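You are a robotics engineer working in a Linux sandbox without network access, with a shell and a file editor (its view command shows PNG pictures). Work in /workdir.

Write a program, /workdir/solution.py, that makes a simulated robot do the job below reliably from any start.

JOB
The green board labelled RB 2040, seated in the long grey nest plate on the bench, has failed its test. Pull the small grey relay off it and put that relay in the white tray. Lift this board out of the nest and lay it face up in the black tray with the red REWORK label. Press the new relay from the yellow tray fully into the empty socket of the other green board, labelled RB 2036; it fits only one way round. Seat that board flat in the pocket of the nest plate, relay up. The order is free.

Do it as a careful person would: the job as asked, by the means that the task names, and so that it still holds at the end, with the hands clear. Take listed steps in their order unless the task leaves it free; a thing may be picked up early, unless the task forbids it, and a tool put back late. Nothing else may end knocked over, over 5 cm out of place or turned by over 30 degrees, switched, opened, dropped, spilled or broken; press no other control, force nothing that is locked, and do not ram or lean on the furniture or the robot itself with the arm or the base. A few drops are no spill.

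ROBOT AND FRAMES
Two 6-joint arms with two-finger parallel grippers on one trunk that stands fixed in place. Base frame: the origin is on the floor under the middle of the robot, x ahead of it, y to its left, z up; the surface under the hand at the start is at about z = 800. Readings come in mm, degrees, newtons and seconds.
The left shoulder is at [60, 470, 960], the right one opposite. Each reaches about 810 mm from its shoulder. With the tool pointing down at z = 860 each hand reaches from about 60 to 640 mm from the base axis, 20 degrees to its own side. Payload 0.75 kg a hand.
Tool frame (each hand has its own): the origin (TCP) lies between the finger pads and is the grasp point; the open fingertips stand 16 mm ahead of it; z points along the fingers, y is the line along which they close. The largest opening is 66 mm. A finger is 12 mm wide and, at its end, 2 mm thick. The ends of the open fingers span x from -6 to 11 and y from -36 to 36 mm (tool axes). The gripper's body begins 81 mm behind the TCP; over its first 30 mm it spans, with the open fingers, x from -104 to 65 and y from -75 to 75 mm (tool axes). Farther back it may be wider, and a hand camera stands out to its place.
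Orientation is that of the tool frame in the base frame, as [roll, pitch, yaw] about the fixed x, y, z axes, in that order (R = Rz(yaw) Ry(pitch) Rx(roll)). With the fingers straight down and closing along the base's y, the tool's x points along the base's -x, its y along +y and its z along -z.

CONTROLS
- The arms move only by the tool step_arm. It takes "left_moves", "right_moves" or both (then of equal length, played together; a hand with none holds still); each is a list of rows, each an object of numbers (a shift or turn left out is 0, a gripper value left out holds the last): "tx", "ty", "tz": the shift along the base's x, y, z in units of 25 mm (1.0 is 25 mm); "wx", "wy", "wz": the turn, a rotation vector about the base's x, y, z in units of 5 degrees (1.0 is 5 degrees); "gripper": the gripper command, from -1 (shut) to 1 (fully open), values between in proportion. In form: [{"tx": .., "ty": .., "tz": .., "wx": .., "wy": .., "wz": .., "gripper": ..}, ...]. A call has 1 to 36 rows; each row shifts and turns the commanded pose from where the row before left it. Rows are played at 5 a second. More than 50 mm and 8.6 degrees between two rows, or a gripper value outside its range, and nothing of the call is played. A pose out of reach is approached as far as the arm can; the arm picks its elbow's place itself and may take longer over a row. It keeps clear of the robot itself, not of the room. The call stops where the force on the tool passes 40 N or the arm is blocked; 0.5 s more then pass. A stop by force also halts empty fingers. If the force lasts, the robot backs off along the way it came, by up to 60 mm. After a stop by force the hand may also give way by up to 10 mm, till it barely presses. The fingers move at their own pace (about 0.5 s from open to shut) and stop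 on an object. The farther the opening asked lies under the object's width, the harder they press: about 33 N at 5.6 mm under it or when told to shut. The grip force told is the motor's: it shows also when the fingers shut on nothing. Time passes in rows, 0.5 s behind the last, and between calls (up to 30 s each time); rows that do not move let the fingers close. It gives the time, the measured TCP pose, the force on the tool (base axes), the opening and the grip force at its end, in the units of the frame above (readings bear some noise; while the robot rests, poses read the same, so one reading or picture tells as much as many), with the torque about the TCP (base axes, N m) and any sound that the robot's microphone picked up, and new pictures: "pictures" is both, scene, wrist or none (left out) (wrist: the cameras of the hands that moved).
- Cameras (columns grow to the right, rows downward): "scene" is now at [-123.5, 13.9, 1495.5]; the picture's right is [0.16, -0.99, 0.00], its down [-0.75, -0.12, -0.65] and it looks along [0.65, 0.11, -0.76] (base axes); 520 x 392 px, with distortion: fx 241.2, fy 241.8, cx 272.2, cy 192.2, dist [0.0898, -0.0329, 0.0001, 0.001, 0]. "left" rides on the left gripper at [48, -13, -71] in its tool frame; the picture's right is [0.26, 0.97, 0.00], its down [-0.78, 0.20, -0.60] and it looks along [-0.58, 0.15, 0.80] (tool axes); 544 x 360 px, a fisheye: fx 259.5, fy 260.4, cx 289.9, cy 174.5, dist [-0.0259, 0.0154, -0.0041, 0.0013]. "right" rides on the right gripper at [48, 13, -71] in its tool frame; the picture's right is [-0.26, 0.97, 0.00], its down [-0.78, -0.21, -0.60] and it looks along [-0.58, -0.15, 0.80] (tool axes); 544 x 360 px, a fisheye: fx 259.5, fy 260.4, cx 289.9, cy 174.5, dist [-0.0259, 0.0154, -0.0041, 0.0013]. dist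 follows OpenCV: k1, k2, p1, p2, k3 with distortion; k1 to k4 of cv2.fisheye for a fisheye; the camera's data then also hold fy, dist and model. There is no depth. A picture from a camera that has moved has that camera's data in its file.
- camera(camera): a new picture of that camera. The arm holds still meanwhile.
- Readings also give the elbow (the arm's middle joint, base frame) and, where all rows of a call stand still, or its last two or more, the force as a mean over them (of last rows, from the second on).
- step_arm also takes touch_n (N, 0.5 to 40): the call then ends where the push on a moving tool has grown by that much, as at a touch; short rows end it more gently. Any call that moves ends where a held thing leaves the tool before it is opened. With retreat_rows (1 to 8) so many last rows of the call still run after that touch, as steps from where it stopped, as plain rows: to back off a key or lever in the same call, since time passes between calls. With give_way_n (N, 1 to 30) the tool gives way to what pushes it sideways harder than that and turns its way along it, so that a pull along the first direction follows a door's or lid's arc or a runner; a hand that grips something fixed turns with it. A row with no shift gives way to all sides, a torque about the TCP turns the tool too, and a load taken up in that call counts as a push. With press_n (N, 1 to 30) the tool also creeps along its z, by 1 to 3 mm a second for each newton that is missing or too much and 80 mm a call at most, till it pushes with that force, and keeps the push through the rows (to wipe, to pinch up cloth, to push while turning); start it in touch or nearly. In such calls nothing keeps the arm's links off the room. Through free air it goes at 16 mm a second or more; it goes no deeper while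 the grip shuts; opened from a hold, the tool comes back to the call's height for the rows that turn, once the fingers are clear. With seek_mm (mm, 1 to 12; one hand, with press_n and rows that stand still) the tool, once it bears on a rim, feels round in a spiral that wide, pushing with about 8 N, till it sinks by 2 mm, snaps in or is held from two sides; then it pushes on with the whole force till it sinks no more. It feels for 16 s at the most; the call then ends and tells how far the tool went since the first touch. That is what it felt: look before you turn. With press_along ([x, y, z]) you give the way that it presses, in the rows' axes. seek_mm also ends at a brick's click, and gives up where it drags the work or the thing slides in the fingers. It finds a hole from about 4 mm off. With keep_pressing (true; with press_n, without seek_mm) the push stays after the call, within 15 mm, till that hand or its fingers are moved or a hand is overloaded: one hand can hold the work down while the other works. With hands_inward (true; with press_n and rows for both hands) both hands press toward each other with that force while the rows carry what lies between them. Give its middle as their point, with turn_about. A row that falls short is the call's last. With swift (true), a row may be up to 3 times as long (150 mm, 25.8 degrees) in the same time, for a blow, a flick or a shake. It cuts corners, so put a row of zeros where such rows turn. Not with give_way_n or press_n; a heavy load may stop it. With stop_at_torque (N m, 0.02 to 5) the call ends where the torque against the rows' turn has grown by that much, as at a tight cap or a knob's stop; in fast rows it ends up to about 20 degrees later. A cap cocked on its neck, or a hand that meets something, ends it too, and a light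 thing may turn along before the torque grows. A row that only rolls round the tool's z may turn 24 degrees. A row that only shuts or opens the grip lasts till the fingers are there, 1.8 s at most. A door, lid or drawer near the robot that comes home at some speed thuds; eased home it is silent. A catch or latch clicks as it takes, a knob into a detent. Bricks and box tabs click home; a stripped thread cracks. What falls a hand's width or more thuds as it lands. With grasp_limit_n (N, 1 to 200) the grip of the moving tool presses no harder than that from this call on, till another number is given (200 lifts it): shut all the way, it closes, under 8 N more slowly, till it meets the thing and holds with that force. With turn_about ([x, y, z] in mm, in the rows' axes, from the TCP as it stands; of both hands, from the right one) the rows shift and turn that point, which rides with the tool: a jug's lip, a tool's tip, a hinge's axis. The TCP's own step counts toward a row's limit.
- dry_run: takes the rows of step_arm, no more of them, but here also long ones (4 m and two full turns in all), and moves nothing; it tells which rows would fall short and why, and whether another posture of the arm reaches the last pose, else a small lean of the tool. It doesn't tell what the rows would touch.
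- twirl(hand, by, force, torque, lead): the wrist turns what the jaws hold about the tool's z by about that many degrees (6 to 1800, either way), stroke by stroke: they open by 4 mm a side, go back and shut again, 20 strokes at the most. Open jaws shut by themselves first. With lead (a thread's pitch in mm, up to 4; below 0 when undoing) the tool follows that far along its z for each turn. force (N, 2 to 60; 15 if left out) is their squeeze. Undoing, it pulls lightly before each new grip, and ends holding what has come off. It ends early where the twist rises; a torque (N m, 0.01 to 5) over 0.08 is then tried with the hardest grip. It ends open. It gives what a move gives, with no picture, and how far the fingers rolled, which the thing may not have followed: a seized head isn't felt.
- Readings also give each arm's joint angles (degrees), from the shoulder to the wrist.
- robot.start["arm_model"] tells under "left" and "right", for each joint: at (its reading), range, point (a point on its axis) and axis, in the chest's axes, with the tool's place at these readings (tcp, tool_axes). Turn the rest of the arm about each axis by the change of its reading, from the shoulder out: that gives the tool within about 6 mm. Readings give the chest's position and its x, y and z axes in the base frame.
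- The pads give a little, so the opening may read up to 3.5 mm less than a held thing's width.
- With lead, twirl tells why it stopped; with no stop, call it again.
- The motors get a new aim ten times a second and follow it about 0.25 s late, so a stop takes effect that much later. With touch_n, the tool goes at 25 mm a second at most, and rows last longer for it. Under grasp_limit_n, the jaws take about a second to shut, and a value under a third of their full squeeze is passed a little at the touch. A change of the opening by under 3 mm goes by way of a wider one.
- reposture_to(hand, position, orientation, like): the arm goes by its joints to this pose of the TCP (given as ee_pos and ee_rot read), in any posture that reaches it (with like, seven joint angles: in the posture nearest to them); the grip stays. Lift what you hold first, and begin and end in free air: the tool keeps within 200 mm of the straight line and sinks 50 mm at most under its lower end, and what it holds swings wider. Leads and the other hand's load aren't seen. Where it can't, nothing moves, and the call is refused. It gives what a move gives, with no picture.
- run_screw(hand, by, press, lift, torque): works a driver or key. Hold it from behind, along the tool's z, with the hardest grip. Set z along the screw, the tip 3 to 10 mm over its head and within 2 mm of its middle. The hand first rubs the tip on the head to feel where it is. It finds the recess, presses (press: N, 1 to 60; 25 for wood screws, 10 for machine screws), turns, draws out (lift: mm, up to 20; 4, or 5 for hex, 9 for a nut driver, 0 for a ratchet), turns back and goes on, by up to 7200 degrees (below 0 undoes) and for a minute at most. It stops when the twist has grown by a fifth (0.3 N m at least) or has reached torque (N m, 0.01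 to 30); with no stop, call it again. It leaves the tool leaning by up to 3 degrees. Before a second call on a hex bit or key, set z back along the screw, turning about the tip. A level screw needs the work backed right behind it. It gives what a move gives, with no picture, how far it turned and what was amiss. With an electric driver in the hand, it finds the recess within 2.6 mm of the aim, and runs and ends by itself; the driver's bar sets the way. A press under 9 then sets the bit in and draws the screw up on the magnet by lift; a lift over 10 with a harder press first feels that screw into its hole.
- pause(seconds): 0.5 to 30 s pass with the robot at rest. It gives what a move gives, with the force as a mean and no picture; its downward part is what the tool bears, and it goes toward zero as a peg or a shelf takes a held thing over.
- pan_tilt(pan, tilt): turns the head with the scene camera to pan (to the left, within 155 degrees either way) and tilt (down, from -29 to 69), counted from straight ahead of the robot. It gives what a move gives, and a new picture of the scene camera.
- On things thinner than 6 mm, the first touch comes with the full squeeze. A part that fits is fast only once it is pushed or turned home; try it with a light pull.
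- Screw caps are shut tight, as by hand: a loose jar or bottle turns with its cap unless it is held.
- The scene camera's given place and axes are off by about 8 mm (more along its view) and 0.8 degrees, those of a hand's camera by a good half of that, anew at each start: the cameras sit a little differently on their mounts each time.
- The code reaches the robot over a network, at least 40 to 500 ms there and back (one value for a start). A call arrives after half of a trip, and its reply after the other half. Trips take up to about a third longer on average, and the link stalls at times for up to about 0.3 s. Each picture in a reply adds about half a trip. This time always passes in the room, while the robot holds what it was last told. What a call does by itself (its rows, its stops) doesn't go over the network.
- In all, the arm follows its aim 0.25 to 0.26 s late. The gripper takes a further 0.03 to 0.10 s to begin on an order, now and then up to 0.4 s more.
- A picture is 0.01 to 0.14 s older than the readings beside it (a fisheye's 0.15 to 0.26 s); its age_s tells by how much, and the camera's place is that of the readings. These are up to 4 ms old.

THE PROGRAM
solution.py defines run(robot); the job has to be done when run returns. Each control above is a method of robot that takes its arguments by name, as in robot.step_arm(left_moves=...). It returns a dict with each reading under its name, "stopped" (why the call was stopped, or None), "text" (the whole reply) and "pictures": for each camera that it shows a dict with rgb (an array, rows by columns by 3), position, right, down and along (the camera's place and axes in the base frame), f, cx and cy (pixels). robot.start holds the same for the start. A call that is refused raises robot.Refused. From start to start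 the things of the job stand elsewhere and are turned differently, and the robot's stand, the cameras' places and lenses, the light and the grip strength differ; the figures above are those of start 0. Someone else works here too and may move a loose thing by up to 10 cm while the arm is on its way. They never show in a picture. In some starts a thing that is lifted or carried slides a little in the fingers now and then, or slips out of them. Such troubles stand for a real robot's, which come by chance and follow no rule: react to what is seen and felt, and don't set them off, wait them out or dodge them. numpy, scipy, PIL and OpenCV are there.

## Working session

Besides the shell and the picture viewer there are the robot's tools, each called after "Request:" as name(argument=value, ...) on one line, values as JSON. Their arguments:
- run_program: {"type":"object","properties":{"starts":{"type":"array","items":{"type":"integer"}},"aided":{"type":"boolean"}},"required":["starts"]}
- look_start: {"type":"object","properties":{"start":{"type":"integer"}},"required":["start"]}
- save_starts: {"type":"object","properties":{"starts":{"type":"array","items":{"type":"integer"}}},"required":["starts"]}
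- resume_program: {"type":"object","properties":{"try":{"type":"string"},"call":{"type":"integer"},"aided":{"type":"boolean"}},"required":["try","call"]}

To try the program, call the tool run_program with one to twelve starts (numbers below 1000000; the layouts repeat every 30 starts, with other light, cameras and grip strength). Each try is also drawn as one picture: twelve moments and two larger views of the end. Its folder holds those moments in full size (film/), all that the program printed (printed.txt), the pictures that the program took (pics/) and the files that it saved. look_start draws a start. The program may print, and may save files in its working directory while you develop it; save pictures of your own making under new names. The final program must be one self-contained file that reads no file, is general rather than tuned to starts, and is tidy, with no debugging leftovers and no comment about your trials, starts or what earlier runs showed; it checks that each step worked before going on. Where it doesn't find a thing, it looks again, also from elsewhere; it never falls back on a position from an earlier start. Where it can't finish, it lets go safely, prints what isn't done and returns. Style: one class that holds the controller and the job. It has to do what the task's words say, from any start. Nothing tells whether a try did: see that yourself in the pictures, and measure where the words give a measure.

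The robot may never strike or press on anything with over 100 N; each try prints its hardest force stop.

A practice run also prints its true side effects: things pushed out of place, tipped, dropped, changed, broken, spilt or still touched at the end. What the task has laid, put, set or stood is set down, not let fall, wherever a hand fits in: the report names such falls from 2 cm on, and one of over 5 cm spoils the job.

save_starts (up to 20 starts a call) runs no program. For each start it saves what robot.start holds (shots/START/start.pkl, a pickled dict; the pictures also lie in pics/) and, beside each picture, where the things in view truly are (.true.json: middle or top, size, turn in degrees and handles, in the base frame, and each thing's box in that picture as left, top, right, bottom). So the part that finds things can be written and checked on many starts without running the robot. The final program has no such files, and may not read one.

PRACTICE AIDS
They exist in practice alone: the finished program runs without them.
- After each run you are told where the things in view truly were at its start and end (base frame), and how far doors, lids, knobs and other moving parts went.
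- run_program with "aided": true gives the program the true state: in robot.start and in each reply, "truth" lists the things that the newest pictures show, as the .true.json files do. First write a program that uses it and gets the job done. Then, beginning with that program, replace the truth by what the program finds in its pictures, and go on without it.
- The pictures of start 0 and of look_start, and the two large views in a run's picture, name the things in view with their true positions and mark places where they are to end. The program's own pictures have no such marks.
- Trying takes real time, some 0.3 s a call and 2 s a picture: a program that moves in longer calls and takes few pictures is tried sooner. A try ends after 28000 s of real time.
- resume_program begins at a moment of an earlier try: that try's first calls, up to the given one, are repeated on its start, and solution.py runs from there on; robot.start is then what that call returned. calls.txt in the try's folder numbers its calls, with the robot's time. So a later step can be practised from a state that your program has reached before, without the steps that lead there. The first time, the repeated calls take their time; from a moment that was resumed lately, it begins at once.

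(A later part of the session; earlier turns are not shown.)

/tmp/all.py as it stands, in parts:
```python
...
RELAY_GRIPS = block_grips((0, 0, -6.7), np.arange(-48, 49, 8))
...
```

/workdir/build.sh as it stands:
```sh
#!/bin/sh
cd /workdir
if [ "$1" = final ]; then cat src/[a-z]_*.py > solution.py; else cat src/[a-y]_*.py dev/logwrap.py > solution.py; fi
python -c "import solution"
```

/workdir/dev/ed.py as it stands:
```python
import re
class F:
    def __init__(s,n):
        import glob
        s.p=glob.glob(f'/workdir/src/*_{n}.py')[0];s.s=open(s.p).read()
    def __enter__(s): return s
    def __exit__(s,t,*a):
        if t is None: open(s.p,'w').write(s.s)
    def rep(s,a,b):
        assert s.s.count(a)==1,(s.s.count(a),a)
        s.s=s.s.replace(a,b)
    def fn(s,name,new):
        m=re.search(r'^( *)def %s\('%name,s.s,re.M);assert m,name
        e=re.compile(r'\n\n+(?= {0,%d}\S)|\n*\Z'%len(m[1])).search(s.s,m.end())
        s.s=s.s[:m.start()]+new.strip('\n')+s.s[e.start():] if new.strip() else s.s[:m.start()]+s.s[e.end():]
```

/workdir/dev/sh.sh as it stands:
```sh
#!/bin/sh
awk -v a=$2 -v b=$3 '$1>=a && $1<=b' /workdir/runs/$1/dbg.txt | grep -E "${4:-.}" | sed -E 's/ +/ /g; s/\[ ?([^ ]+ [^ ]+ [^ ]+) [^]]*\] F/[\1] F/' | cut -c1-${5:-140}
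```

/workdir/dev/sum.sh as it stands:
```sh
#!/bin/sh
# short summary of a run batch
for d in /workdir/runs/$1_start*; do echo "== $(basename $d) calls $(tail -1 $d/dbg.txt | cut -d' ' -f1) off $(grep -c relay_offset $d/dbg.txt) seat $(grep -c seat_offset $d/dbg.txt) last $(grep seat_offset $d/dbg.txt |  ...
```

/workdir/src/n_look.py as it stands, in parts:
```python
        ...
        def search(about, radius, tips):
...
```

Request:
run_program(starts=[45,70,72,73,74,75,76,78,79,80,81,82], aided=true)

```text
start 45: the program ran to its end; ended at 556 s after 202 calls; force stops 0; side effects: none; picture: runs/032_start45/film.png
truly, at the start (base frame, mm): relay board middle [500.0, -161.0, 816.0], turned 90.0 degrees; plug-in relay middle [496.0, -143.0, 820.0], turned 90.0 degrees; weighing tray middle [317.0, -123.0, 817.0], turned -91.0 degrees; rework tray top [330.0, -381.0, 804.0], turned 90.0 degrees; empty-socket board middle [300.0, 41.0, 806.0], turned -74.0 degrees; grey nest pocket top [500.0, -161.0, 809.0], turned 90.0 degrees; plug-in relay middle [445.0, 94.0, 810.0], turned 90.0 degrees; relay tray middle [430.0, 119.0, 809.0], turned 90.0 degrees; rework tray middle [330.0, -381.0, 811.0], turned 90.0 degrees; lid valve lever middle [552.0, -495.0, 896.0], turned to -25.0 degrees (shut -25.0, open 25.0); nest plate middle [500.0, -191.0, 812.0], turned 90.0 degrees
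truly, at the end (base frame, mm): relay board middle [318.0, -382.0, 810.0], turned 91.0 degrees; plug-in relay middle [308.0, -124.0, 810.0], turned -164.0 degrees; weighing tray middle [318.0, -122.0, 817.0], turned -91.0 degrees; rework tray top [330.0, -381.0, 804.0], turned 90.0 degrees; empty-socket board middle [500.0, -159.0, 816.0], turned 90.0 degrees; grey nest pocket top [500.0, -160.0, 809.0], turned 90.0 degrees; rework tray middle [330.0, -381.0, 811.0], turned 90.0 degrees; lid valve lever middle [552.0, -495.0, 896.0], turned to -25.0 degrees (shut -25.0, open 25.0); start button middle [555.0, 497.0, 860.0], slid to -0.0 (shut 0.0, open 4.0); reset button middle [555.0, 555.0, 860.0], slid to -0.0 (shut 0.0, open 4.0); emergency stop button middle [620.0, 505.0, 878.0], slid to 0.0 (shut 0.0, open 8.0); mode dial middle [580.0, 630.0, 864.0], turned to 0.0 degrees (shut 0.0, open 120.0); nest plate middle [500.0, -190.0, 812.0], turned 90.0 degrees; tool drawer middle [408.0, -460.0, 617.0], slid to 0.0 (shut 0.0, open 380.0); tester power switch middle [580.0, 698.0, 864.0], turned to 60.0 degrees (shut 0.0, open 60.0); relay tray middle [430.0, 119.0, 809.0], turned 90.0 degrees
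truly, parts that move: lid valve lever turns from -25 (shut) to 25 (open) degrees: -25 at the start, -25 to -25 on the way, -25 at the end; start button slides from 0 (shut) to 4 (open) mm: -0 at the start, -0 to -0 on the way, -0 at the end; reset button slides from 0 (shut) to 4 (open) mm: -0 at the start, -0 to -0 on the way, -0 at the end; emergency stop button slides from 0 (shut) to 8 (open) mm: 0 at the start, 0 to 0 on the way, 0 at the end; mode dial turns from 0 (shut) to 120 (open) degrees: 0 at the start, 0 to 0 on the way, 0 at the end; tester power switch turns from 0 (shut) to 60 (open) degrees: 60 at the start, 60 to 60 on the way, 60 at the end; tool drawer slides from 0 (shut) to 380 (open) mm: 0 at the start, 0 to 0 on the way, 0 at the end; acrylic lid turns from 0 (shut) to 80 (open) degrees: -0 at the start, -0 to -0 on the way, -0 at the end
Trouble: board RB 2040 slipped out of the right hand
Done: putting the old relay in the white tray
Done: laying board RB 2040 in the black tray
Done: pressing the new relay into board RB 2036
Done: seating board RB 2036 in the nest

start 70: the program ran to its end; ended at 506 s after 171 calls; force stops 0; side effects: none; picture: runs/032_start70/film.png
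truly, at the start (base frame, mm): relay board middle [500.0, 129.0, 816.0], turned 90.0 degrees; plug-in relay middle [496.0, 147.0, 820.0], turned 90.0 degrees; weighing tray middle [296.0, 128.0, 817.0], turned 170.0 degrees; rework tray top [330.0, -91.0, 804.0], turned 90.0 degrees; empty-socket board middle [263.0, 380.0, 806.0], turned -89.0 degrees; grey nest pocket top [500.0, 129.0, 809.0], turned 90.0 degrees; lid valve lever middle [552.0, -445.0, 896.0], turned to -25.0 degrees (shut -25.0, open 25.0); plug-in relay middle [445.0, 384.0, 810.0], turned 90.0 degrees; relay tray middle [430.0, 409.0, 809.0], turned 90.0 degrees; start button middle [555.0, 547.0, 860.0], slid to -0.0 (shut 0.0, open 4.0); emergency stop button middle [620.0, 555.0, 878.0], slid to 0.0 (shut 0.0, open 8.0); reset button middle [555.0, 605.0, 860.0], slid to -0.0 (shut 0.0, open 4.0); mode dial middle [580.0, 680.0, 864.0], turned to 0.0 degrees (shut 0.0, open 120.0); tool drawer middle [408.0, -410.0, 617.0], slid to 0.0 (shut 0.0, open 380.0); tester power switch middle [580.0, 748.0, 864.0], turned to 60.0 degrees (shut 0.0, open 60.0)
truly, at the end (base frame, mm): relay board middle [331.0, -100.0, 810.0], turned 90.0 degrees; plug-in relay middle [301.0, 116.0, 810.0], turned 82.0 degrees; weighing tray middle [296.0, 128.0, 817.0], turned 170.0 degrees; rework tray top [330.0, -91.0, 804.0], turned 90.0 degrees; empty-socket board middle [501.0, 128.0, 816.0], turned 90.0 degrees; grey nest pocket top [501.0, 129.0, 809.0], turned 90.0 degrees; relay tray middle [430.0, 409.0, 809.0], turned 90.0 degrees; lid valve lever middle [552.0, -445.0, 896.0], turned to -25.0 degrees (shut -25.0, open 25.0); start button middle [555.0, 547.0, 860.0], slid to -0.0 (shut 0.0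, open 4.0); reset button middle [555.0, 605.0, 860.0], slid to -0.0 (shut 0.0, open 4.0); emergency stop button middle [620.0, 555.0, 878.0], slid to 0.0 (shut 0.0, open 8.0); rework tray middle [330.0, -91.0, 811.0], turned 90.0 degrees; tool drawer middle [408.0, -410.0, 617.0], slid to 0.0 (shut 0.0, open 380.0); mode dial middle [580.0, 680.0, 864.0], turned to 0.0 degrees (shut 0.0, open 120.0); plug-in relay middle [497.0, 146.0, 820.0], turned 90.0 degrees
truly, parts that move: lid valve lever turns from -25 (shut) to 25 (open) degrees: -25 at the start, -25 to -25 on the way, -25 at the end; start button slides from 0 (shut) to 4 (open) mm: -0 at the start, -0 to -0 on the way, -0 at the end; emergency stop button slides from 0 (shut) to 8 (open) mm: 0 at the start, 0 to 0 on the way, 0 at the end; reset button slides from 0 (shut) to 4 (open) mm: -0 at the start, -0 to -0 on the way, -0 at the end; mode dial turns from 0 (shut) to 120 (open) degrees: 0 at the start, 0 to 0 on the way, 0 at the end; tool drawer slides from 0 (shut) to 380 (open) mm: 0 at the start, 0 to 0 on the way, 0 at the end; tester power switch turns from 0 (shut) to 60 (open) degrees: 60 at the start, 60 to 60 on the way, 60 at the end; acrylic lid turns from 0 (shut) to 80 (open) degrees: -0 at the start, -0 to -0 on the way, -0 at the end
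Done: putting the old relay in the white tray
Done: laying board RB 2040 in the black tray
Done: pressing the new relay into board RB 2036
Done: seating board RB 2036 in the nest

start 72: the program ran to its end; ended at 459 s after 164 calls; force stops 0; side effects: none; picture: runs/032_start72/film.png
truly, at the start (base frame, mm): relay board middle [500.0, 111.0, 816.0], turned 90.0 degrees; plug-in relay middle [496.0, 129.0, 820.0], turned 90.0 degrees; weighing tray middle [286.0, 112.0, 817.0], turned 89.0 degrees; rework tray top [330.0, -109.0, 804.0], turned 90.0 degrees; empty-socket board middle [290.0, 265.0, 806.0], turned -119.0 degrees; grey nest pocket top [500.0, 111.0, 809.0], turned 90.0 degrees; rework tray middle [330.0, -109.0, 811.0], turned 90.0 degrees; nest plate middle [500.0, 81.0, 812.0], turned 90.0 degrees; plug-in relay middle [445.0, 366.0, 810.0], turned 90.0 degrees; relay tray middle [430.0, 391.0, 809.0], turned 90.0 degrees
truly, at the end (base frame, mm): relay board middle [324.0, -94.0, 810.0], turned 91.0 degrees; plug-in relay middle [290.0, 110.0, 810.0], turned 90.0 degrees; weighing tray middle [286.0, 112.0, 817.0], turned 89.0 degrees; rework tray top [330.0, -109.0, 804.0], turned 90.0 degrees; empty-socket board middle [501.0, 111.0, 816.0], turned 90.0 degrees; grey nest pocket top [500.0, 111.0, 809.0], turned 90.0 degrees; relay tray middle [430.0, 391.0, 809.0], turned 90.0 degrees; lid valve lever middle [552.0, -445.0, 896.0], turned to -25.0 degrees (shut -25.0, open 25.0); start button middle [555.0, 547.0, 860.0], slid to -0.0 (shut 0.0, open 4.0); reset button middle [555.0, 605.0, 860.0], slid to -0.0 (shut 0.0, open 4.0); emergency stop button middle [620.0, 555.0, 878.0], slid to 0.0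 (shut 0.0, open 8.0); rework tray middle [330.0, -109.0, 811.0], turned 90.0 degrees; mode dial middle [580.0, 680.0, 864.0], turned to 0.0 degrees (shut 0.0, open 120.0); tool drawer middle [408.0, -410.0, 617.0], slid to 0.0 (shut 0.0, open 380.0); plug-in relay middle [497.0, 129.0, 820.0], turned 90.0 degrees
truly, parts that move: start button slides from 0 (shut) to 4 (open) mm: -0 at the start, -0 to -0 on the way, -0 at the end; reset button slides from 0 (shut) to 4 (open) mm: -0 at the start, -0 to -0 on the way, -0 at the end; emergency stop button slides from 0 (shut) to 8 (open) mm: 0 at the start, 0 to 0 on the way, 0 at the end; mode dial turns from 0 (shut) to 120 (open) degrees: 0 at the start, 0 to 0 on the way, 0 at the end; lid valve lever turns from -25 (shut) to 25 (open) degrees: -25 at the start, -25 to -25 on the way, -25 at the end; tool drawer slides from 0 (shut) to 380 (open) mm: 0 at the start, 0 to 0 on the way, 0 at the end; acrylic lid turns from 0 (shut) to 80 (open) degrees: -0 at the start, -0 to -0 on the way, -0 at the end; outer clamp bar turns from 0 (shut) to 88 (open) degrees: 0 at the start, 0 to 0 on the way, 0 at the end
Done: putting the old relay in the white tray
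Done: laying board RB 2040 in the black tray
Done: pressing the new relay into board RB 2036
Done: seating board RB 2036 in the nest

start 73: the program ran to its end; ended at 491 s after 168 calls; force stops 0; side effects: none; picture: runs/032_start73/film.png
truly, at the start (base frame, mm): relay board middle [550.0, 135.0, 816.0], turned 90.0 degrees; plug-in relay middle [546.0, 153.0, 820.0], turned 90.0 degrees; weighing tray middle [370.0, 135.0, 817.0], turned 90.0 degrees; rework tray top [380.0, -85.0, 804.0], turned 90.0 degrees; empty-socket board middle [354.0, 273.0, 806.0], turned -28.0 degrees; grey nest pocket top [550.0, 135.0, 809.0], turned 90.0 degrees; rework tray middle [380.0, -85.0, 811.0], turned 90.0 degrees; plug-in relay middle [495.0, 390.0, 810.0], turned 90.0 degrees; relay tray middle [480.0, 415.0, 809.0], turned 90.0 degrees; nest plate middle [550.0, 105.0, 812.0], turned 90.0 degrees; emergency stop button middle [670.0, 555.0, 878.0], slid to 0.0 (shut 0.0, open 8.0)
truly, at the end (base frame, mm): relay board middle [378.0, -40.0, 810.0], turned 93.0 degrees; plug-in relay middle [375.0, 108.0, 810.0], turned 91.0 degrees; weighing tray middle [370.0, 135.0, 817.0], turned 90.0 degrees; rework tray top [380.0, -85.0, 804.0], turned 90.0 degrees; empty-socket board middle [550.0, 134.0, 816.0], turned 90.0 degrees; grey nest pocket top [550.0, 135.0, 809.0], turned 90.0 degrees; relay tray middle [480.0, 415.0, 809.0], turned 90.0 degrees; lid valve lever middle [602.0, -445.0, 896.0], turned to -25.0 degrees (shut -25.0, open 25.0); rework tray middle [380.0, -85.0, 811.0], turned 90.0 degrees
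truly, parts that move: emergency stop button slides from 0 (shut) to 8 (open) mm: 0 at the start, 0 to 0 on the way, 0 at the end; lid valve lever turns from -25 (shut) to 25 (open) degrees: -25 at the start, -25 to -25 on the way, -25 at the end; start button slides from 0 (shut) to 4 (open) mm: -0 at the start, -0 to -0 on the way, -0 at the end; reset button slides from 0 (shut) to 4 (open) mm: -0 at the start, -0 to -0 on the way, -0 at the end; acrylic lid turns from 0 (shut) to 80 (open) degrees: -0 at the start, -0 to -0 on the way, -0 at the end; outer clamp bar turns from 0 (shut) to 88 (open) degrees: 0 at the start, 0 to 0 on the way, 0 at the end; outer toggle clamp turns from 0 (shut) to 58 (open) degrees: -0 at the start, -0 to -0 on the way, -0 at the end; grey nest probes slides from 0 (shut) to 2 (open) mm: -0 at the start, -0 to -0 on the way, -0 at the end
Done: putting the old relay in the white tray
Done: laying board RB 2040 in the black tray
Done: pressing the new relay into board RB 2036
Done: seating board RB 2036 in the nest

start 74: the program ran to its end; ended at 445 s after 159 calls; force stops 0; side effects: none; picture: runs/032_start74/film.png
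truly, at the start (base frame, mm): relay board middle [500.0, 101.0, 816.0], turned 90.0 degrees; plug-in relay middle [496.0, 119.0, 820.0], turned 90.0 degrees; weighing tray middle [315.0, 96.0, 817.0], turned -178.0 degrees; rework tray top [283.0, -189.0, 804.0], turned -92.0 degrees; empty-socket board middle [274.0, 246.0, 806.0], turned 131.0 degrees; grey nest pocket top [500.0, 101.0, 809.0], turned 90.0 degrees; rework tray middle [283.0, -189.0, 811.0], turned -92.0 degrees; plug-in relay middle [445.0, 356.0, 810.0], turned 90.0 degrees; relay tray middle [430.0, 381.0, 809.0], turned 90.0 degrees; nest plate middle [500.0, 71.0, 812.0], turned 90.0 degrees; start button middle [555.0, 497.0, 860.0], slid to -0.0 (shut 0.0, open 4.0); emergency stop button middle [620.0, 505.0, 878.0], slid to 0.0 (shut 0.0, open 8.0); reset button middle [555.0, 555.0, 860.0], slid to -0.0 (shut 0.0, open 4.0)
truly, at the end (base frame, mm): relay board middle [286.0, -212.0, 810.0], turned 91.0 degrees; plug-in relay middle [312.0, 90.0, 810.0], turned 89.0 degrees; weighing tray middle [315.0, 96.0, 817.0], turned -178.0 degrees; rework tray top [283.0, -189.0, 804.0], turned -92.0 degrees; empty-socket board middle [500.0, 101.0, 816.0], turned 89.0 degrees; grey nest pocket top [500.0, 101.0, 809.0], turned 90.0 degrees; relay tray middle [430.0, 381.0, 809.0], turned 90.0 degrees; lid valve lever middle [552.0, -495.0, 896.0], turned to -25.0 degrees (shut -25.0, open 25.0); start button middle [555.0, 497.0, 860.0], slid to -0.0 (shut 0.0, open 4.0); rework tray middle [283.0, -189.0, 811.0], turned -92.0 degrees; reset button middle [555.0, 555.0, 860.0], slid to -0.0 (shut 0.0, open 4.0); emergency stop button middle [620.0, 505.0, 878.0], slid to 0.0 (shut 0.0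, open 8.0); mode dial middle [580.0, 630.0, 864.0], turned to 0.0 degrees (shut 0.0, open 120.0); tool drawer middle [408.0, -460.0, 617.0], slid to 0.0 (shut 0.0, open 380.0); tester power switch middle [580.0, 698.0, 864.0], turned to 60.0 degrees (shut 0.0, open 60.0)
truly, parts that move: start button slides from 0 (shut) to 4 (open) mm: -0 at the start, -0 to -0 on the way, -0 at the end; emergency stop button slides from 0 (shut) to 8 (open) mm: 0 at the start, 0 to 0 on the way, 0 at the end; reset button slides from 0 (shut) to 4 (open) mm: -0 at the start, -0 to -0 on the way, -0 at the end; mode dial turns from 0 (shut) to 120 (open) degrees: 0 at the start, 0 to 0 on the way, 0 at the end; tester power switch turns from 0 (shut) to 60 (open) degrees: 60 at the start, 60 to 60 on the way, 60 at the end; lid valve lever turns from -25 (shut) to 25 (open) degrees: -25 at the start, -25 to -25 on the way, -25 at the end; tool drawer slides from 0 (shut) to 380 (open) mm: 0 at the start, 0 to 0 on the way, 0 at the end; acrylic lid turns from 0 (shut) to 80 (open) degrees: -0 at the start, -0 to -0 on the way, -0 at the end
Done: putting the old relay in the white tray
Done: laying board RB 2040 in the black tray
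Done: pressing the new relay into board RB 2036
Done: seating board RB 2036 in the nest

start 75: the program ran to its end; ended at 513 s after 190 calls; force stops 0; side effects: none; picture: runs/032_start75/film.png
truly, at the start (base frame, mm): relay board middle [500.0, -161.0, 816.0], turned 90.0 degrees; plug-in relay middle [496.0, -143.0, 820.0], turned 90.0 degrees; weighing tray middle [317.0, -123.0, 817.0], turned -91.0 degrees; rework tray top [330.0, -381.0, 804.0], turned 90.0 degrees; empty-socket board middle [300.0, 41.0, 806.0], turned -74.0 degrees; grey nest pocket top [500.0, -161.0, 809.0], turned 90.0 degrees; rework tray middle [330.0, -381.0, 811.0], turned 90.0 degrees; lid valve lever middle [552.0, -495.0, 896.0], turned to -25.0 degrees (shut -25.0, open 25.0); plug-in relay middle [445.0, 94.0, 810.0], turned 90.0 degrees; relay tray middle [430.0, 119.0, 809.0], turned 90.0 degrees; nest plate middle [500.0, -191.0, 812.0], turned 90.0 degrees
truly, at the end (base frame, mm): relay board middle [321.0, -390.0, 810.0], turned -89.0 degrees; plug-in relay middle [313.0, -125.0, 810.0], turned -164.0 degrees; weighing tray middle [317.0, -123.0, 817.0], turned -91.0 degrees; rework tray top [330.0, -381.0, 804.0], turned 90.0 degrees; empty-socket board middle [501.0, -160.0, 816.0], turned 90.0 degrees; grey nest pocket top [500.0, -161.0, 809.0], turned 90.0 degrees; rework tray middle [330.0, -381.0, 811.0], turned 90.0 degrees; lid valve lever middle [552.0, -495.0, 896.0], turned to -25.0 degrees (shut -25.0, open 25.0); start button middle [555.0, 497.0, 860.0], slid to -0.0 (shut 0.0, open 4.0); reset button middle [555.0, 555.0, 860.0], slid to -0.0 (shut 0.0, open 4.0); emergency stop button middle [620.0, 505.0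, 878.0], slid to 0.0 (shut 0.0, open 8.0); mode dial middle [580.0, 630.0, 864.0], turned to 0.0 degrees (shut 0.0, open 120.0); nest plate middle [500.0, -191.0, 812.0], turned 90.0 degrees; tool drawer middle [408.0, -460.0, 617.0], slid to 0.0 (shut 0.0, open 380.0); grey nest probes middle [498.0, -161.0, 808.0], slid to -0.0 (shut 0.0, open 2.0); relay tray middle [430.0, 119.0, 809.0], turned 90.0 degrees
truly, parts that move: lid valve lever turns from -25 (shut) to 25 (open) degrees: -25 at the start, -25 to -25 on the way, -25 at the end; start button slides from 0 (shut) to 4 (open) mm: -0 at the start, -0 to -0 on the way, -0 at the end; reset button slides from 0 (shut) to 4 (open) mm: -0 at the start, -0 to -0 on the way, -0 at the end; emergency stop button slides from 0 (shut) to 8 (open) mm: 0 at the start, 0 to 0 on the way, 0 at the end; mode dial turns from 0 (shut) to 120 (open) degrees: 0 at the start, 0 to 0 on the way, 0 at the end; tool drawer slides from 0 (shut) to 380 (open) mm: 0 at the start, 0 to 0 on the way, 0 at the end; acrylic lid turns from 0 (shut) to 80 (open) degrees: -0 at the start, -0 to -0 on the way, -0 at the end; inner clamp bar turns from 0 (shut) to 88 (open) degrees: 0 at the start, 0 to 0 on the way, 0 at the end
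Done: putting the old relay in the white tray
Done: laying board RB 2040 in the black tray
Done: pressing the new relay into board RB 2036
Done: seating board RB 2036 in the nest

start 76: the program ran to its end; ended at 730 s after 251 calls; force stops 0; side effects: none; picture: runs/032_start76/film.png
truly, at the start (base frame, mm): relay board middle [500.0, 24.0, 816.0], turned 90.0 degrees; plug-in relay middle [496.0, 42.0, 820.0], turned 90.0 degrees; weighing tray middle [320.0, 24.0, 817.0], turned 90.0 degrees; rework tray top [299.0, -237.0, 804.0], turned -93.0 degrees; empty-socket board middle [295.0, 278.0, 806.0], turned 1.0 degrees; grey nest pocket top [500.0, 24.0, 809.0], turned 90.0 degrees; plug-in relay middle [445.0, 279.0, 810.0], turned 90.0 degrees; relay tray middle [430.0, 304.0, 809.0], turned 90.0 degrees; rework tray middle [299.0, -237.0, 811.0], turned -93.0 degrees; nest plate middle [500.0, -6.0, 812.0], turned 90.0 degrees; emergency stop button middle [620.0, 455.0, 878.0], slid to 0.0 (shut 0.0, open 8.0); reset button middle [555.0, 505.0, 860.0], slid to -0.0 (shut 0.0, open 4.0)
truly, at the end (base frame, mm): relay board middle [296.0, -255.0, 810.0], turned 85.0 degrees; plug-in relay middle [324.0, 38.0, 810.0], turned 91.0 degrees; weighing tray middle [321.0, 25.0, 817.0], turned 90.0 degrees; rework tray top [299.0, -237.0, 804.0], turned -93.0 degrees; empty-socket board middle [499.0, 25.0, 816.0], turned 90.0 degrees; grey nest pocket top [500.0, 24.0, 809.0], turned 90.0 degrees; rework tray middle [299.0, -237.0, 811.0], turned -93.0 degrees; relay tray middle [430.0, 304.0, 809.0], turned 90.0 degrees; lid valve lever middle [552.0, -545.0, 896.0], turned to -25.0 degrees (shut -25.0, open 25.0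); reset button middle [555.0, 505.0, 860.0], slid to -0.0 (shut 0.0, open 4.0); mode dial middle [580.0, 580.0, 864.0], turned to 0.0 degrees (shut 0.0, open 120.0); emergency stop button middle [620.0, 455.0, 878.0], slid to 0.0 (shut 0.0, open 8.0); tester power switch middle [580.0, 648.0, 864.0], turned to 60.0 degrees (shut 0.0, open 60.0); tool drawer middle [408.0, -510.0, 617.0], slid to 0.0 (shut 0.0, open 380.0)
truly, parts that move: emergency stop button slides from 0 (shut) to 8 (open) mm: 0 at the start, 0 to 0 on the way, 0 at the end; reset button slides from 0 (shut) to 4 (open) mm: -0 at the start, -0 to -0 on the way, -0 at the end; mode dial turns from 0 (shut) to 120 (open) degrees: 0 at the start, 0 to 0 on the way, 0 at the end; tester power switch turns from 0 (shut) to 60 (open) degrees: 60 at the start, 60 to 60 on the way, 60 at the end; lid valve lever turns from -25 (shut) to 25 (open) degrees: -25 at the start, -25 to -25 on the way, -25 at the end; tool drawer slides from 0 (shut) to 380 (open) mm: 0 at the start, 0 to 0 on the way, 0 at the end; start button slides from 0 (shut) to 4 (open) mm: -0 at the start, -0 to -0 on the way, -0 at the end; acrylic lid turns from 0 (shut) to 80 (open) degrees: -0 at the start, -0 to -0 on the way, -0 at the end
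Trouble: the new relay has come off its board
Done: putting the old relay in the white tray
Done: laying board RB 2040 in the black tray
Done: pressing the new relay into board RB 2036
Done: seating board RB 2036 in the nest

start 78: the program ran to its end; ended at 487 s after 171 calls; force stops 0; side effects: none; picture: runs/032_start78/film.png
truly, at the start (base frame, mm): relay board middle [500.0, 108.0, 816.0], turned 90.0 degrees; plug-in relay middle [496.0, 126.0, 820.0], turned 90.0 degrees; weighing tray middle [295.0, 118.0, 817.0], turned -164.0 degrees; rework tray top [330.0, -112.0, 804.0], turned 90.0 degrees; empty-socket board middle [272.0, 280.0, 806.0], turned -106.0 degrees; grey nest pocket top [500.0, 108.0, 809.0], turned 90.0 degrees; lid valve lever middle [552.0, -445.0, 896.0], turned to -25.0 degrees (shut -25.0, open 25.0); plug-in relay middle [445.0, 363.0, 810.0], turned 90.0 degrees; relay tray middle [430.0, 388.0, 809.0], turned 90.0 degrees; start button middle [555.0, 547.0, 860.0], slid to -0.0 (shut 0.0, open 4.0); nest plate middle [500.0, 78.0, 812.0], turned 90.0 degrees; reset button middle [555.0, 605.0, 860.0], slid to -0.0 (shut 0.0, open 4.0); tool drawer middle [408.0, -410.0, 617.0], slid to 0.0 (shut 0.0, open 380.0); emergency stop button middle [620.0, 555.0, 878.0], slid to 0.0 (shut 0.0, open 8.0)
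truly, at the end (base frame, mm): relay board middle [327.0, -68.0, 810.0], turned 92.0 degrees; plug-in relay middle [291.0, 114.0, 810.0], turned 108.0 degrees; weighing tray middle [296.0, 118.0, 817.0], turned -164.0 degrees; rework tray top [330.0, -112.0, 804.0], turned 90.0 degrees; empty-socket board middle [499.0, 107.0, 816.0], turned 90.0 degrees; grey nest pocket top [499.0, 109.0, 809.0], turned 90.0 degrees; relay tray middle [430.0, 388.0, 809.0], turned 90.0 degrees; lid valve lever middle [552.0, -445.0, 896.0], turned to -25.0 degrees (shut -25.0, open 25.0); start button middle [555.0, 547.0, 860.0], slid to -0.0 (shut 0.0, open 4.0); reset button middle [555.0, 605.0, 860.0], slid to -0.0 (shut 0.0, open 4.0); rework tray middle [330.0, -112.0, 811.0], turned 90.0 degrees; emergency stop button middle [620.0, 555.0, 878.0], slid to 0.0 (shut 0.0, open 8.0); tool drawer middle [408.0, -410.0, 617.0], slid to 0.0 (shut 0.0, open 380.0); mode dial middle [580.0, 680.0, 864.0], turned to 0.0 degrees (shut 0.0, open 120.0); plug-in relay middle [495.0, 125.0, 820.0], turned 90.0 degrees
truly, parts that move: lid valve lever turns from -25 (shut) to 25 (open) degrees: -25 at the start, -25 to -25 on the way, -25 at the end; start button slides from 0 (shut) to 4 (open) mm: -0 at the start, -0 to -0 on the way, -0 at the end; reset button slides from 0 (shut) to 4 (open) mm: -0 at the start, -0 to -0 on the way, -0 at the end; tool drawer slides from 0 (shut) to 380 (open) mm: 0 at the start, 0 to 0 on the way, 0 at the end; emergency stop button slides from 0 (shut) to 8 (open) mm: 0 at the start, 0 to 0 on the way, 0 at the end; mode dial turns from 0 (shut) to 120 (open) degrees: 0 at the start, 0 to 0 on the way, 0 at the end; acrylic lid turns from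 0 (shut) to 80 (open) degrees: -0 at the start, -0 to -0 on the way, -0 at the end; outer clamp bar turns from 0 (shut) to 88 (open) degrees: 0 at the start, 0 to 0 on the way, 0 at the end
Done: putting the old relay in the white tray
Done: laying board RB 2040 in the black tray
Done: pressing the new relay into board RB 2036
Done: seating board RB 2036 in the nest

start 79: the program ran to its end; ended at 562 s after 182 calls; force stops 0; side effects: none; picture: runs/032_start79/film.png
truly, at the start (base frame, mm): relay board middle [500.0, -180.0, 816.0], turned 90.0 degrees; plug-in relay middle [496.0, -162.0, 820.0], turned 90.0 degrees; weighing tray middle [303.0, -167.0, 817.0], turned -6.0 degrees; rework tray top [287.0, -403.0, 804.0], turned -88.0 degrees; empty-socket board middle [295.0, 42.0, 806.0], turned 141.0 degrees; grey nest pocket top [500.0, -180.0, 809.0], turned 90.0 degrees; plug-in relay middle [445.0, 75.0, 810.0], turned 90.0 degrees; relay tray middle [430.0, 100.0, 809.0], turned 90.0 degrees; rework tray middle [287.0, -403.0, 811.0], turned -88.0 degrees; nest plate middle [500.0, -210.0, 812.0], turned 90.0 degrees; lid valve lever middle [552.0, -545.0, 896.0], turned to -25.0 degrees (shut -25.0, open 25.0)
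truly, at the end (base frame, mm): relay board middle [280.0, -407.0, 810.0], turned 93.0 degrees; plug-in relay middle [302.0, -160.0, 810.0], turned -170.0 degrees; weighing tray middle [303.0, -166.0, 817.0], turned -6.0 degrees; rework tray top [287.0, -403.0, 804.0], turned -88.0 degrees; empty-socket board middle [502.0, -178.0, 816.0], turned 90.0 degrees; grey nest pocket top [501.0, -178.0, 809.0], turned 90.0 degrees; rework tray middle [287.0, -403.0, 811.0], turned -88.0 degrees; start button middle [555.0, 447.0, 860.0], slid to -0.0 (shut 0.0, open 4.0); lid valve lever middle [552.0, -545.0, 896.0], turned to -25.0 degrees (shut -25.0, open 25.0); emergency stop button middle [620.0, 455.0, 878.0], slid to 0.0 (shut 0.0, open 8.0); nest plate middle [501.0, -208.0, 812.0], turned 90.0 degrees; grey nest probes middle [499.0, -178.0, 808.0], slid to -0.0 (shut 0.0, open 2.0); plug-in relay middle [498.0, -160.0, 820.0], turned 90.0 degrees; tool drawer middle [408.0, -510.0, 617.0], slid to 0.0 (shut 0.0, open 380.0); relay tray middle [430.0, 100.0, 809.0], turned 90.0 degrees
truly, parts that move: lid valve lever turns from -25 (shut) to 25 (open) degrees: -25 at the start, -25 to -25 on the way, -25 at the end; start button slides from 0 (shut) to 4 (open) mm: -0 at the start, -0 to -0 on the way, -0 at the end; emergency stop button slides from 0 (shut) to 8 (open) mm: 0 at the start, 0 to 0 on the way, 0 at the end; tool drawer slides from 0 (shut) to 380 (open) mm: 0 at the start, 0 to 0 on the way, 0 at the end; acrylic lid turns from 0 (shut) to 80 (open) degrees: -0 at the start, -0 to -0 on the way, -0 at the end; inner clamp bar turns from 0 (shut) to 88 (open) degrees: 0 at the start, 0 to 0 on the way, 0 at the end; inner toggle clamp turns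 from 0 (shut) to 58 (open) degrees: -0 at the start, -0 to -0 on the way, -0 at the end; reset button slides from 0 (shut) to 4 (open) mm: -0 at the start, -0 to -0 on the way, -0 at the end
Done: putting the old relay in the white tray
Done: laying board RB 2040 in the black tray
Done: pressing the new relay into board RB 2036
Done: seating board RB 2036 in the nest

start 80: the program ran to its end; ended at 536 s after 181 calls; force stops 0; side effects: none; picture: runs/032_start80/film.png
truly, at the start (base frame, mm): relay board middle [500.0, 151.0, 816.0], turned 90.0 degrees; plug-in relay middle [496.0, 169.0, 820.0], turned 90.0 degrees; weighing tray middle [324.0, 218.0, 817.0], turned 91.0 degrees; rework tray top [330.0, -69.0, 804.0], turned 90.0 degrees; empty-socket board middle [291.0, 365.0, 806.0], turned -29.0 degrees; grey nest pocket top [500.0, 151.0, 809.0], turned 90.0 degrees; rework tray middle [330.0, -69.0, 811.0], turned 90.0 degrees; nest plate middle [500.0, 121.0, 812.0], turned 90.0 degrees; plug-in relay middle [445.0, 406.0, 810.0], turned 90.0 degrees; relay tray middle [430.0, 431.0, 809.0], turned 90.0 degrees
truly, at the end (base frame, mm): relay board middle [323.0, -82.0, 810.0], turned -89.0 degrees; plug-in relay middle [321.0, 191.0, 810.0], turned -86.0 degrees; weighing tray middle [324.0, 218.0, 817.0], turned 91.0 degrees; rework tray top [330.0, -69.0, 804.0], turned 90.0 degrees; empty-socket board middle [499.0, 150.0, 816.0], turned 90.0 degrees; grey nest pocket top [500.0, 151.0, 809.0], turned 90.0 degrees; relay tray middle [430.0, 431.0, 809.0], turned 90.0 degrees; lid valve lever middle [552.0, -445.0, 896.0], turned to -25.0 degrees (shut -25.0, open 25.0); start button middle [555.0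, 547.0, 860.0], slid to -0.0 (shut 0.0, open 4.0); reset button middle [555.0, 605.0, 860.0], slid to -0.0 (shut 0.0, open 4.0); emergency stop button middle [620.0, 555.0, 878.0], slid to 0.0 (shut 0.0, open 8.0); plug-in relay middle [495.0, 168.0, 820.0], turned 90.0 degrees; mode dial middle [580.0, 680.0, 864.0], turned to 0.0 degrees (shut 0.0, open 120.0); tool drawer middle [408.0, -410.0, 617.0], slid to 0.0 (shut 0.0, open 380.0); rework tray middle [330.0, -69.0, 811.0], turned 90.0 degrees
truly, parts that move: start button slides from 0 (shut) to 4 (open) mm: -0 at the start, -0 to -0 on the way, -0 at the end; reset button slides from 0 (shut) to 4 (open) mm: -0 at the start, -0 to -0 on the way, -0 at the end; emergency stop button slides from 0 (shut) to 8 (open) mm: 0 at the start, 0 to 0 on the way, 0 at the end; mode dial turns from 0 (shut) to 120 (open) degrees: 0 at the start, 0 to 0 on the way, 0 at the end; lid valve lever turns from -25 (shut) to 25 (open) degrees: -25 at the start, -25 to -25 on the way, -25 at the end; tool drawer slides from 0 (shut) to 380 (open) mm: 0 at the start, 0 to 0 on the way, 0 at the end; acrylic lid turns from 0 (shut) to 80 (open) degrees: -0 at the start, -0 to -0 on the way, -0 at the end; outer clamp bar turns from 0 (shut) to 88 (open) degrees: 0 at the start, 0 to 0 on the way, 0 at the end
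Done: putting the old relay in the white tray
Done: laying board RB 2040 in the black tray
Done: pressing the new relay into board RB 2036
Done: seating board RB 2036 in the nest

start 81: the program ran to its end; ended at 473 s after 163 calls; force stops 0; side effects: none; picture: runs/032_start81/film.png
truly, at the start (base frame, mm): relay board middle [500.0, 30.0, 816.0], turned 90.0 degrees; plug-in relay middle [496.0, 48.0, 820.0], turned 90.0 degrees; weighing tray middle [320.0, 30.0, 817.0], turned 90.0 degrees; rework tray top [330.0, -190.0, 804.0], turned 90.0 degrees; empty-socket board middle [285.0, 279.0, 806.0], turned -37.0 degrees; grey nest pocket top [500.0, 30.0, 809.0], turned 90.0 degrees; rework tray middle [330.0, -190.0, 811.0], turned 90.0 degrees; plug-in relay middle [445.0, 285.0, 810.0], turned 90.0 degrees; relay tray middle [430.0, 310.0, 809.0], turned 90.0 degrees; nest plate middle [500.0, 0.0, 812.0], turned 90.0 degrees; start button middle [555.0, 447.0, 860.0], slid to -0.0 (shut 0.0, open 4.0); reset button middle [555.0, 505.0, 860.0], slid to -0.0 (shut 0.0, open 4.0); emergency stop button middle [620.0, 455.0, 878.0], slid to 0.0 (shut 0.0, open 8.0)
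truly, at the end (base frame, mm): relay board middle [324.0, -174.0, 810.0], turned 89.0 degrees; plug-in relay middle [318.0, 42.0, 810.0], turned 89.0 degrees; weighing tray middle [320.0, 30.0, 817.0], turned 90.0 degrees; rework tray top [330.0, -190.0, 804.0], turned 90.0 degrees; empty-socket board middle [501.0, 30.0, 816.0], turned 90.0 degrees; grey nest pocket top [500.0, 30.0, 809.0], turned 90.0 degrees; relay tray middle [430.0, 310.0, 809.0], turned 90.0 degrees; lid valve lever middle [552.0, -545.0, 896.0], turned to -25.0 degrees (shut -25.0, open 25.0); start button middle [555.0, 447.0, 860.0], slid to -0.0 (shut 0.0, open 4.0); reset button middle [555.0, 505.0, 860.0], slid to -0.0 (shut 0.0, open 4.0); rework tray middle [330.0, -190.0, 811.0], turned 90.0 degrees; mode dial middle [580.0, 580.0, 864.0], turned to 0.0 degrees (shut 0.0, open 120.0); emergency stop button middle [620.0, 455.0, 878.0], slid to 0.0 (shut 0.0, open 8.0); tester power switch middle [580.0, 648.0, 864.0], turned to 60.0 degrees (shut 0.0, open 60.0); tool drawer middle [408.0, -510.0, 617.0], slid to 0.0 (shut 0.0, open 380.0)
truly, parts that move: start button slides from 0 (shut) to 4 (open) mm: -0 at the start, -0 to -0 on the way, -0 at the end; reset button slides from 0 (shut) to 4 (open) mm: -0 at the start, -0 to -0 on the way, -0 at the end; emergency stop button slides from 0 (shut) to 8 (open) mm: 0 at the start, 0 to 0 on the way, 0 at the end; mode dial turns from 0 (shut) to 120 (open) degrees: 0 at the start, 0 to 0 on the way, 0 at the end; tester power switch turns from 0 (shut) to 60 (open) degrees: 60 at the start, 60 to 60 on the way, 60 at the end; lid valve lever turns from -25 (shut) to 25 (open) degrees: -25 at the start, -25 to -25 on the way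, -25 at the end; tool drawer slides from 0 (shut) to 380 (open) mm: 0 at the start, 0 to 0 on the way, 0 at the end; acrylic lid turns from 0 (shut) to 80 (open) degrees: -0 at the start, -0 to -0 on the way, -0 at the end
Done: putting the old relay in the white tray
Done: laying board RB 2040 in the black tray
Done: pressing the new relay into board RB 2036
Done: seating board RB 2036 in the nest

start 82: the program ran to its end; ended at 494 s after 167 calls; force stops 0; side effects: none; picture: runs/032_start82/film.png
truly, at the start (base frame, mm): relay board middle [500.0, 28.0, 816.0], turned 90.0 degrees; plug-in relay middle [496.0, 46.0, 820.0], turned 90.0 degrees; weighing tray middle [320.0, 28.0, 817.0], turned 90.0 degrees; rework tray top [330.0, -192.0, 804.0], turned 90.0 degrees; empty-socket board middle [281.0, 294.0, 806.0], turned -29.0 degrees; grey nest pocket top [500.0, 28.0, 809.0], turned 90.0 degrees; plug-in relay middle [445.0, 283.0, 810.0], turned 90.0 degrees; relay tray middle [430.0, 308.0, 809.0], turned 90.0 degrees; rework tray middle [330.0, -192.0, 811.0], turned 90.0 degrees; nest plate middle [500.0, -2.0, 812.0], turned 90.0 degrees; emergency stop button middle [620.0, 455.0, 878.0], slid to 0.0 (shut 0.0, open 8.0)
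truly, at the end (base frame, mm): relay board middle [327.0, -171.0, 810.0], turned 89.0 degrees; plug-in relay middle [341.0, 16.0, 810.0], turned 90.0 degrees; weighing tray middle [320.0, 28.0, 817.0], turned 90.0 degrees; rework tray top [330.0, -192.0, 804.0], turned 90.0 degrees; empty-socket board middle [499.0, 27.0, 816.0], turned 90.0 degrees; grey nest pocket top [499.0, 28.0, 809.0], turned 90.0 degrees; relay tray middle [430.0, 308.0, 809.0], turned 90.0 degrees; lid valve lever middle [552.0, -545.0, 896.0], turned to -25.0 degrees (shut -25.0, open 25.0); rework tray middle [330.0, -192.0, 811.0], turned 90.0 degrees; reset button middle [555.0, 505.0, 860.0], slid to -0.0 (shut 0.0, open 4.0); mode dial middle [580.0, 580.0, 864.0], turned to 0.0 degrees (shut 0.0, open 120.0); emergency stop button middle [620.0, 455.0, 878.0], slid to 0.0 (shut 0.0, open 8.0); tester power switch middle [580.0, 648.0, 864.0], turned to 60.0 degrees (shut 0.0, open 60.0); tool drawer middle [408.0, -510.0, 617.0], slid to 0.0 (shut 0.0, open 380.0)
truly, parts that move: emergency stop button slides from 0 (shut) to 8 (open) mm: 0 at the start, 0 to 0 on the way, 0 at the end; mode dial turns from 0 (shut) to 120 (open) degrees: 0 at the start, 0 to 0 on the way, 0 at the end; tester power switch turns from 0 (shut) to 60 (open) degrees: 60 at the start, 60 to 60 on the way, 60 at the end; tool drawer slides from 0 (shut) to 380 (open) mm: 0 at the start, 0 to 0 on the way, 0 at the end; lid valve lever turns from -25 (shut) to 25 (open) degrees: -25 at the start, -25 to -25 on the way, -25 at the end; reset button slides from 0 (shut) to 4 (open) mm: -0 at the start, -0 to -0 on the way, -0 at the end; start button slides from 0 (shut) to 4 (open) mm: -0 at the start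, -0 to -0 on the way, -0 at the end; acrylic lid turns from 0 (shut) to 80 (open) degrees: -0 at the start, -0 to -0 on the way, -0 at the end
Done: putting the old relay in the white tray
Done: laying board RB 2040 in the black tray
Done: pressing the new relay into board RB 2036
Done: seating board RB 2036 in the nest
```

```bash
cd /workdir; dev/sum.sh 032 100 4; k=$(grep "heard pop" runs/032_start76/dbg.txt | sed -n 2p | cut -d' ' -f1); dev/sh.sh 032_start76 $((k-5)) $((k+3)) . 150
```

```text
== 032_start45 calls 202 off 4 seat 6 last  (1.2,0.1,-0.1 y-0.0 t0.2) 
88 STOP stopped in row 11 (right hand): the held thing left the tool; the commanded pose is now the 
88 TROUBLE move board RB 2040 slipped out of the right hand
== 032_start70 calls 171 off 5 seat 7 last  (-1.0,-0.9,-0.1 y0.3 t0.4) 
== 032_start72 calls 164 off 4 seat 6 last  (-0.5,-0.8,-0.1 y0.4 t0.1) 
== 032_start73 calls 168 off 4 seat 6 last  (-0.7,0.0,0.1 y-0.0 t0.7) 
== 032_start74 calls 159 off 4 seat 6 last  (0.8,-0.3,0.1 y-0.6 t0.4) 
== 032_start75 calls 190 off 4 seat 7 last  (0.8,-0.7,-0.0 y0.2 t0.3) 
== 032_start76 calls 251 off 8 seat 7 last  (0.7,0.5,-0.2 y0.1 t0.3) 
159 TROUBLE seat_new_board the new relay has come off its board
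== 032_start78 calls 171 off 4 seat 7 last  (-1.2,0.7,0.2 y0.0 t0.4) 
== 032_start79 calls 182 off 4 seat 6 last  (0.5,-0.9,-0.0 y0.1 t0.5) 
== 032_start80 calls 181 off 4 seat 6 last  (-0.7,0.9,0.1 y-0.1 t0.1) 
== 032_start81 calls 163 off 4 seat 6 last  (0.1,-0.7,0.0 y0.5 t0.2) 
== 032_start82 calls 167 off 4 seat 7 last  (-1.0,-0.4,0.0 y-0.0 t0.1) 
150 see left NB -> True (305.9,272.0,803.0 y0.1 t0.0)
151 move left H(323.8,276.1,825.8 y90 p32 r-0) 10 -> [-2.4 0.5 1.1] F [-4 0 1]
152 see left NB -> True (305.7,272.1,803.0 y0.2 t0.0)
153 move left H(323.7,276.1,812.7 y90 p32 r-0) 3 -> [-1.3 -0.6 -0.9] F [ 2 1 -1]
154 TRUE NB 296 275 806 1 0
154 TRUE relay 314 279 810 1 0
154 pick left NB H(18.0,4.0,9.8 y90 p32 r-0) -> 27.10
155 TRUE NB 293 276 806 1 0
155 TRUE relay 311 280 858 1 1
155 NOTE heard pop
155 move left H(322.3,275.5,861.8 y90 p32 r0) 8 -> [-3.6 0.5 -1.5] F [-1 2 -4]
156 TRUE relay 336 245 852 -155 2
157 TRUE relay 482 56 849 90 3
158 TRUE relay 493 43 850 90 3
158 move left H(504.0,37.4,861.8 y180 p32 r0) 20 -> [-3.4 2.4 -9.9] F [-9 12 -2]
```

```bash
cd /workdir/dev; cat > t_pop.py <<'E'
import re,glob,os,numpy as np
rows=[]
for d in sorted(glob.glob('../runs/02*')+glob.glob('../runs/03*')):
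    if not os.path.exists(d+'/dbg.txt'): continue
    T=open(d+'/dbg.txt').read().split('\n')
    for i,l in enumerate(T):
        m=re.search(r'^(\d+) pick \w+ (NB|OB) H\(18.0,4.0,\S+ y(\S+) p(\S+) .*-> +(\S+)',l)
        if not m: continue
        k=int(m[1]);nx=[x for x in T[i-3:i+25] if x and x.split()[0].isdigit() and k<=int(x.split()[0])<=k+3]
        mv=[x for x in T[i-8:i] if ' move ' in x][-1];miss=re.search(r'-> +\[(.*?)\]',mv)[1].split()
        nm=[x for x in T[i+1:i+12] if ' move ' in x or ' travel ' in x]
        if not nm or 'travel' in nm[0]: continue
        pops=[int(x.split()[0])-k for x in nx if 'heard pop' in x]
        rows.append((abs(float(m[3]))==90,abs(float(m[4])),pops,os.path.basename(d),m[2],m[5],np.round(np.array(miss,float),1)))
for lw in (0,1):
    R=[r for r in rows if r[0]==lw];print('lengthwise',lw,len(R),'leans',np.unique([r[1] for r in R],return_counts=True), 'zmiss',np.percentile([r[6][2] for r in R],[5,25,50,75,95]))
    for r in R:
        if r[2]: print('  ',*r[1:])
E
python t_pop.py; grep -n "SOCKET\|SEATED =\|TIP_HALF =\|^TIP\|RELAY_HIGH =" ../src/[a-d]_*.py
```

```text
lengthwise 0 91 leans (array([ 0.,  8., 16., 24., 32., 40., 48.]), array([17,  6, 16, 14, 14, 19,  5])) zmiss [-1.85 -0.75  0.    0.6   1.1 ]
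lengthwise 1 84 leans (array([ 0.,  8., 16., 24., 32., 40., 48.]), array([ 7, 20, 12, 17, 23,  3,  2])) zmiss [-1.3   -0.7   -0.1    0.7    1.285]
   48.0 [1] 026_start28 OB 29.00 [ 0.1 -0.5 -1.  -0.1 -0.2 -0.1]
   24.0 [1] 029_start51 NB 26.90 [-0.   0.8 -0.7  0.2 -0.1  0.1]
   24.0 [2] 031_start45 OB 27.60 [ 0.5 -0.2  0.3 -0.  -0.1  0.1]
   32.0 [1] 032_start76 NB 27.10 [-1.3 -0.6 -0.9  0.   0.3 -0. ]
   8.0 [0] 032_start78 NB 27.40 [-1.8 -0.4 -2.2  0.1  0.4 -0.3]
../src/b_fingers.py:3:TIP = np.array([3.4, 0.0, 16.0])      # middle between the fingers' end edges, tool frame
../src/b_fingers.py:4:TIP_HALF = 4.87                       # half the length of an end edge
../src/b_fingers.py:5:TIP_THICK = 1.95
../src/c_relay.py:5:RELAY_HIGH = 12.0
../src/c_relay.py:6:SEATED = shift(18, 4, 13.88)          # a relay that is fully home, in its board's frame
```

```bash
cd /workdir/dev; grep -E "heard|pick" ../runs/032_start78/dbg.txt | cut -c1-80; cat > t_pop2.py <<'E'
import re,glob,os,numpy as np
rows=[]
for d in sorted(glob.glob('../runs/02*')+glob.glob('../runs/03*')):
    if not os.path.exists(d+'/dbg.txt'): continue
    T=open(d+'/dbg.txt').read().split('\n')
    for i,l in enumerate(T):
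        m=re.search(r'^(\d+) pick \w+ (NB|OB) H\(18.0,4.0,\S+ y(\S+) p(\S+) .*-> +(\S+)',l)
        if not m: continue
        nm=[x for x in T[i+1:i+12] if ' move ' in x or ' travel ' in x]
        pull=not nm or 'travel' in nm[0]
        seg=[]
        for x in T[i+1:]:
            seg.append(x)
            if 'let_go' in x or 'TROUBLE' in x: break
        tl=[float(x.split()[-1]) for x in seg if 'TRUE '+m[2] in x]
        rows.append((m[2]+'pull'*pull,abs(float(m[3]))==90,max(tl+[0]),sum('seat_offset' in x for x in seg),'TROUBLE' in seg[-1],'slipped' in seg[-1]))
for key in sorted({r[:2] for r in rows}):
    R=np.array([r[2:] for r in rows if r[:2]==key],float);print(key,len(R),'tilt',np.percentile(R[:,0],[50,90,100]),'trials',R[R[:,2]==0,1].mean().round(1),'trouble',R[:,2].sum(),'slips',R[:,3].sum())
E
python t_pop2.py
```

```text
22 pick left OB H(18.0,4.0,8.5 y0 p16 r0) ->  11.40
54 pick left OB H(18.0,4.0,10.3 y-90 p-40 r0) ->  27.20
61 NOTE heard pop
105 pick left the new relay H(0.0,0.0,-5.4 y180 p16 r0) ->  11.70
113 NOTE heard snap
144 NOTE heard pop
144 pick left NB H(18.0,4.0,7.9 y90 p8 r0) ->  27.40
145 NOTE heard snap
('NB', False) 39 tilt [ 2.   5.6 11. ] trials 3.4 trouble 7.0 slips 5.0
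('NB', True) 59 tilt [1. 2. 5.] trials 3.1 trouble 6.0 slips 3.0
('OB', False) 52 tilt [ 1.  3. 17.] trials 0.0 trouble 6.0 slips 6.0
('OB', True) 25 tilt [ 1.  4. 17.] trials 0.0 trouble 3.0 slips 2.0
('OBpull', False) 54 tilt [ 0.   3.7 15. ] trials 0.0 trouble 5.0 slips 4.0
('OBpull', True) 18 tilt [0. 0. 1.] trials 0.0 trouble 3.0 slips 2.0
```

```bash
cd /workdir/dev && python - <<'E'
from ed import F
with F('grips') as f:
    f.rep('''SOCKET_GRIPS = block''','''RELAY_GRIPS[:, 2, 3] += 0.8 * abs(RELAY_GRIPS[:, 0, 1])  # fingers that bear on the socket's ends lever the relay out
SOCKET_GRIPS = block''')
E
cd .. && ./build.sh && awk 'length>120' src/*.py; cp -r src old/src_033
```

```text
(no output)
```

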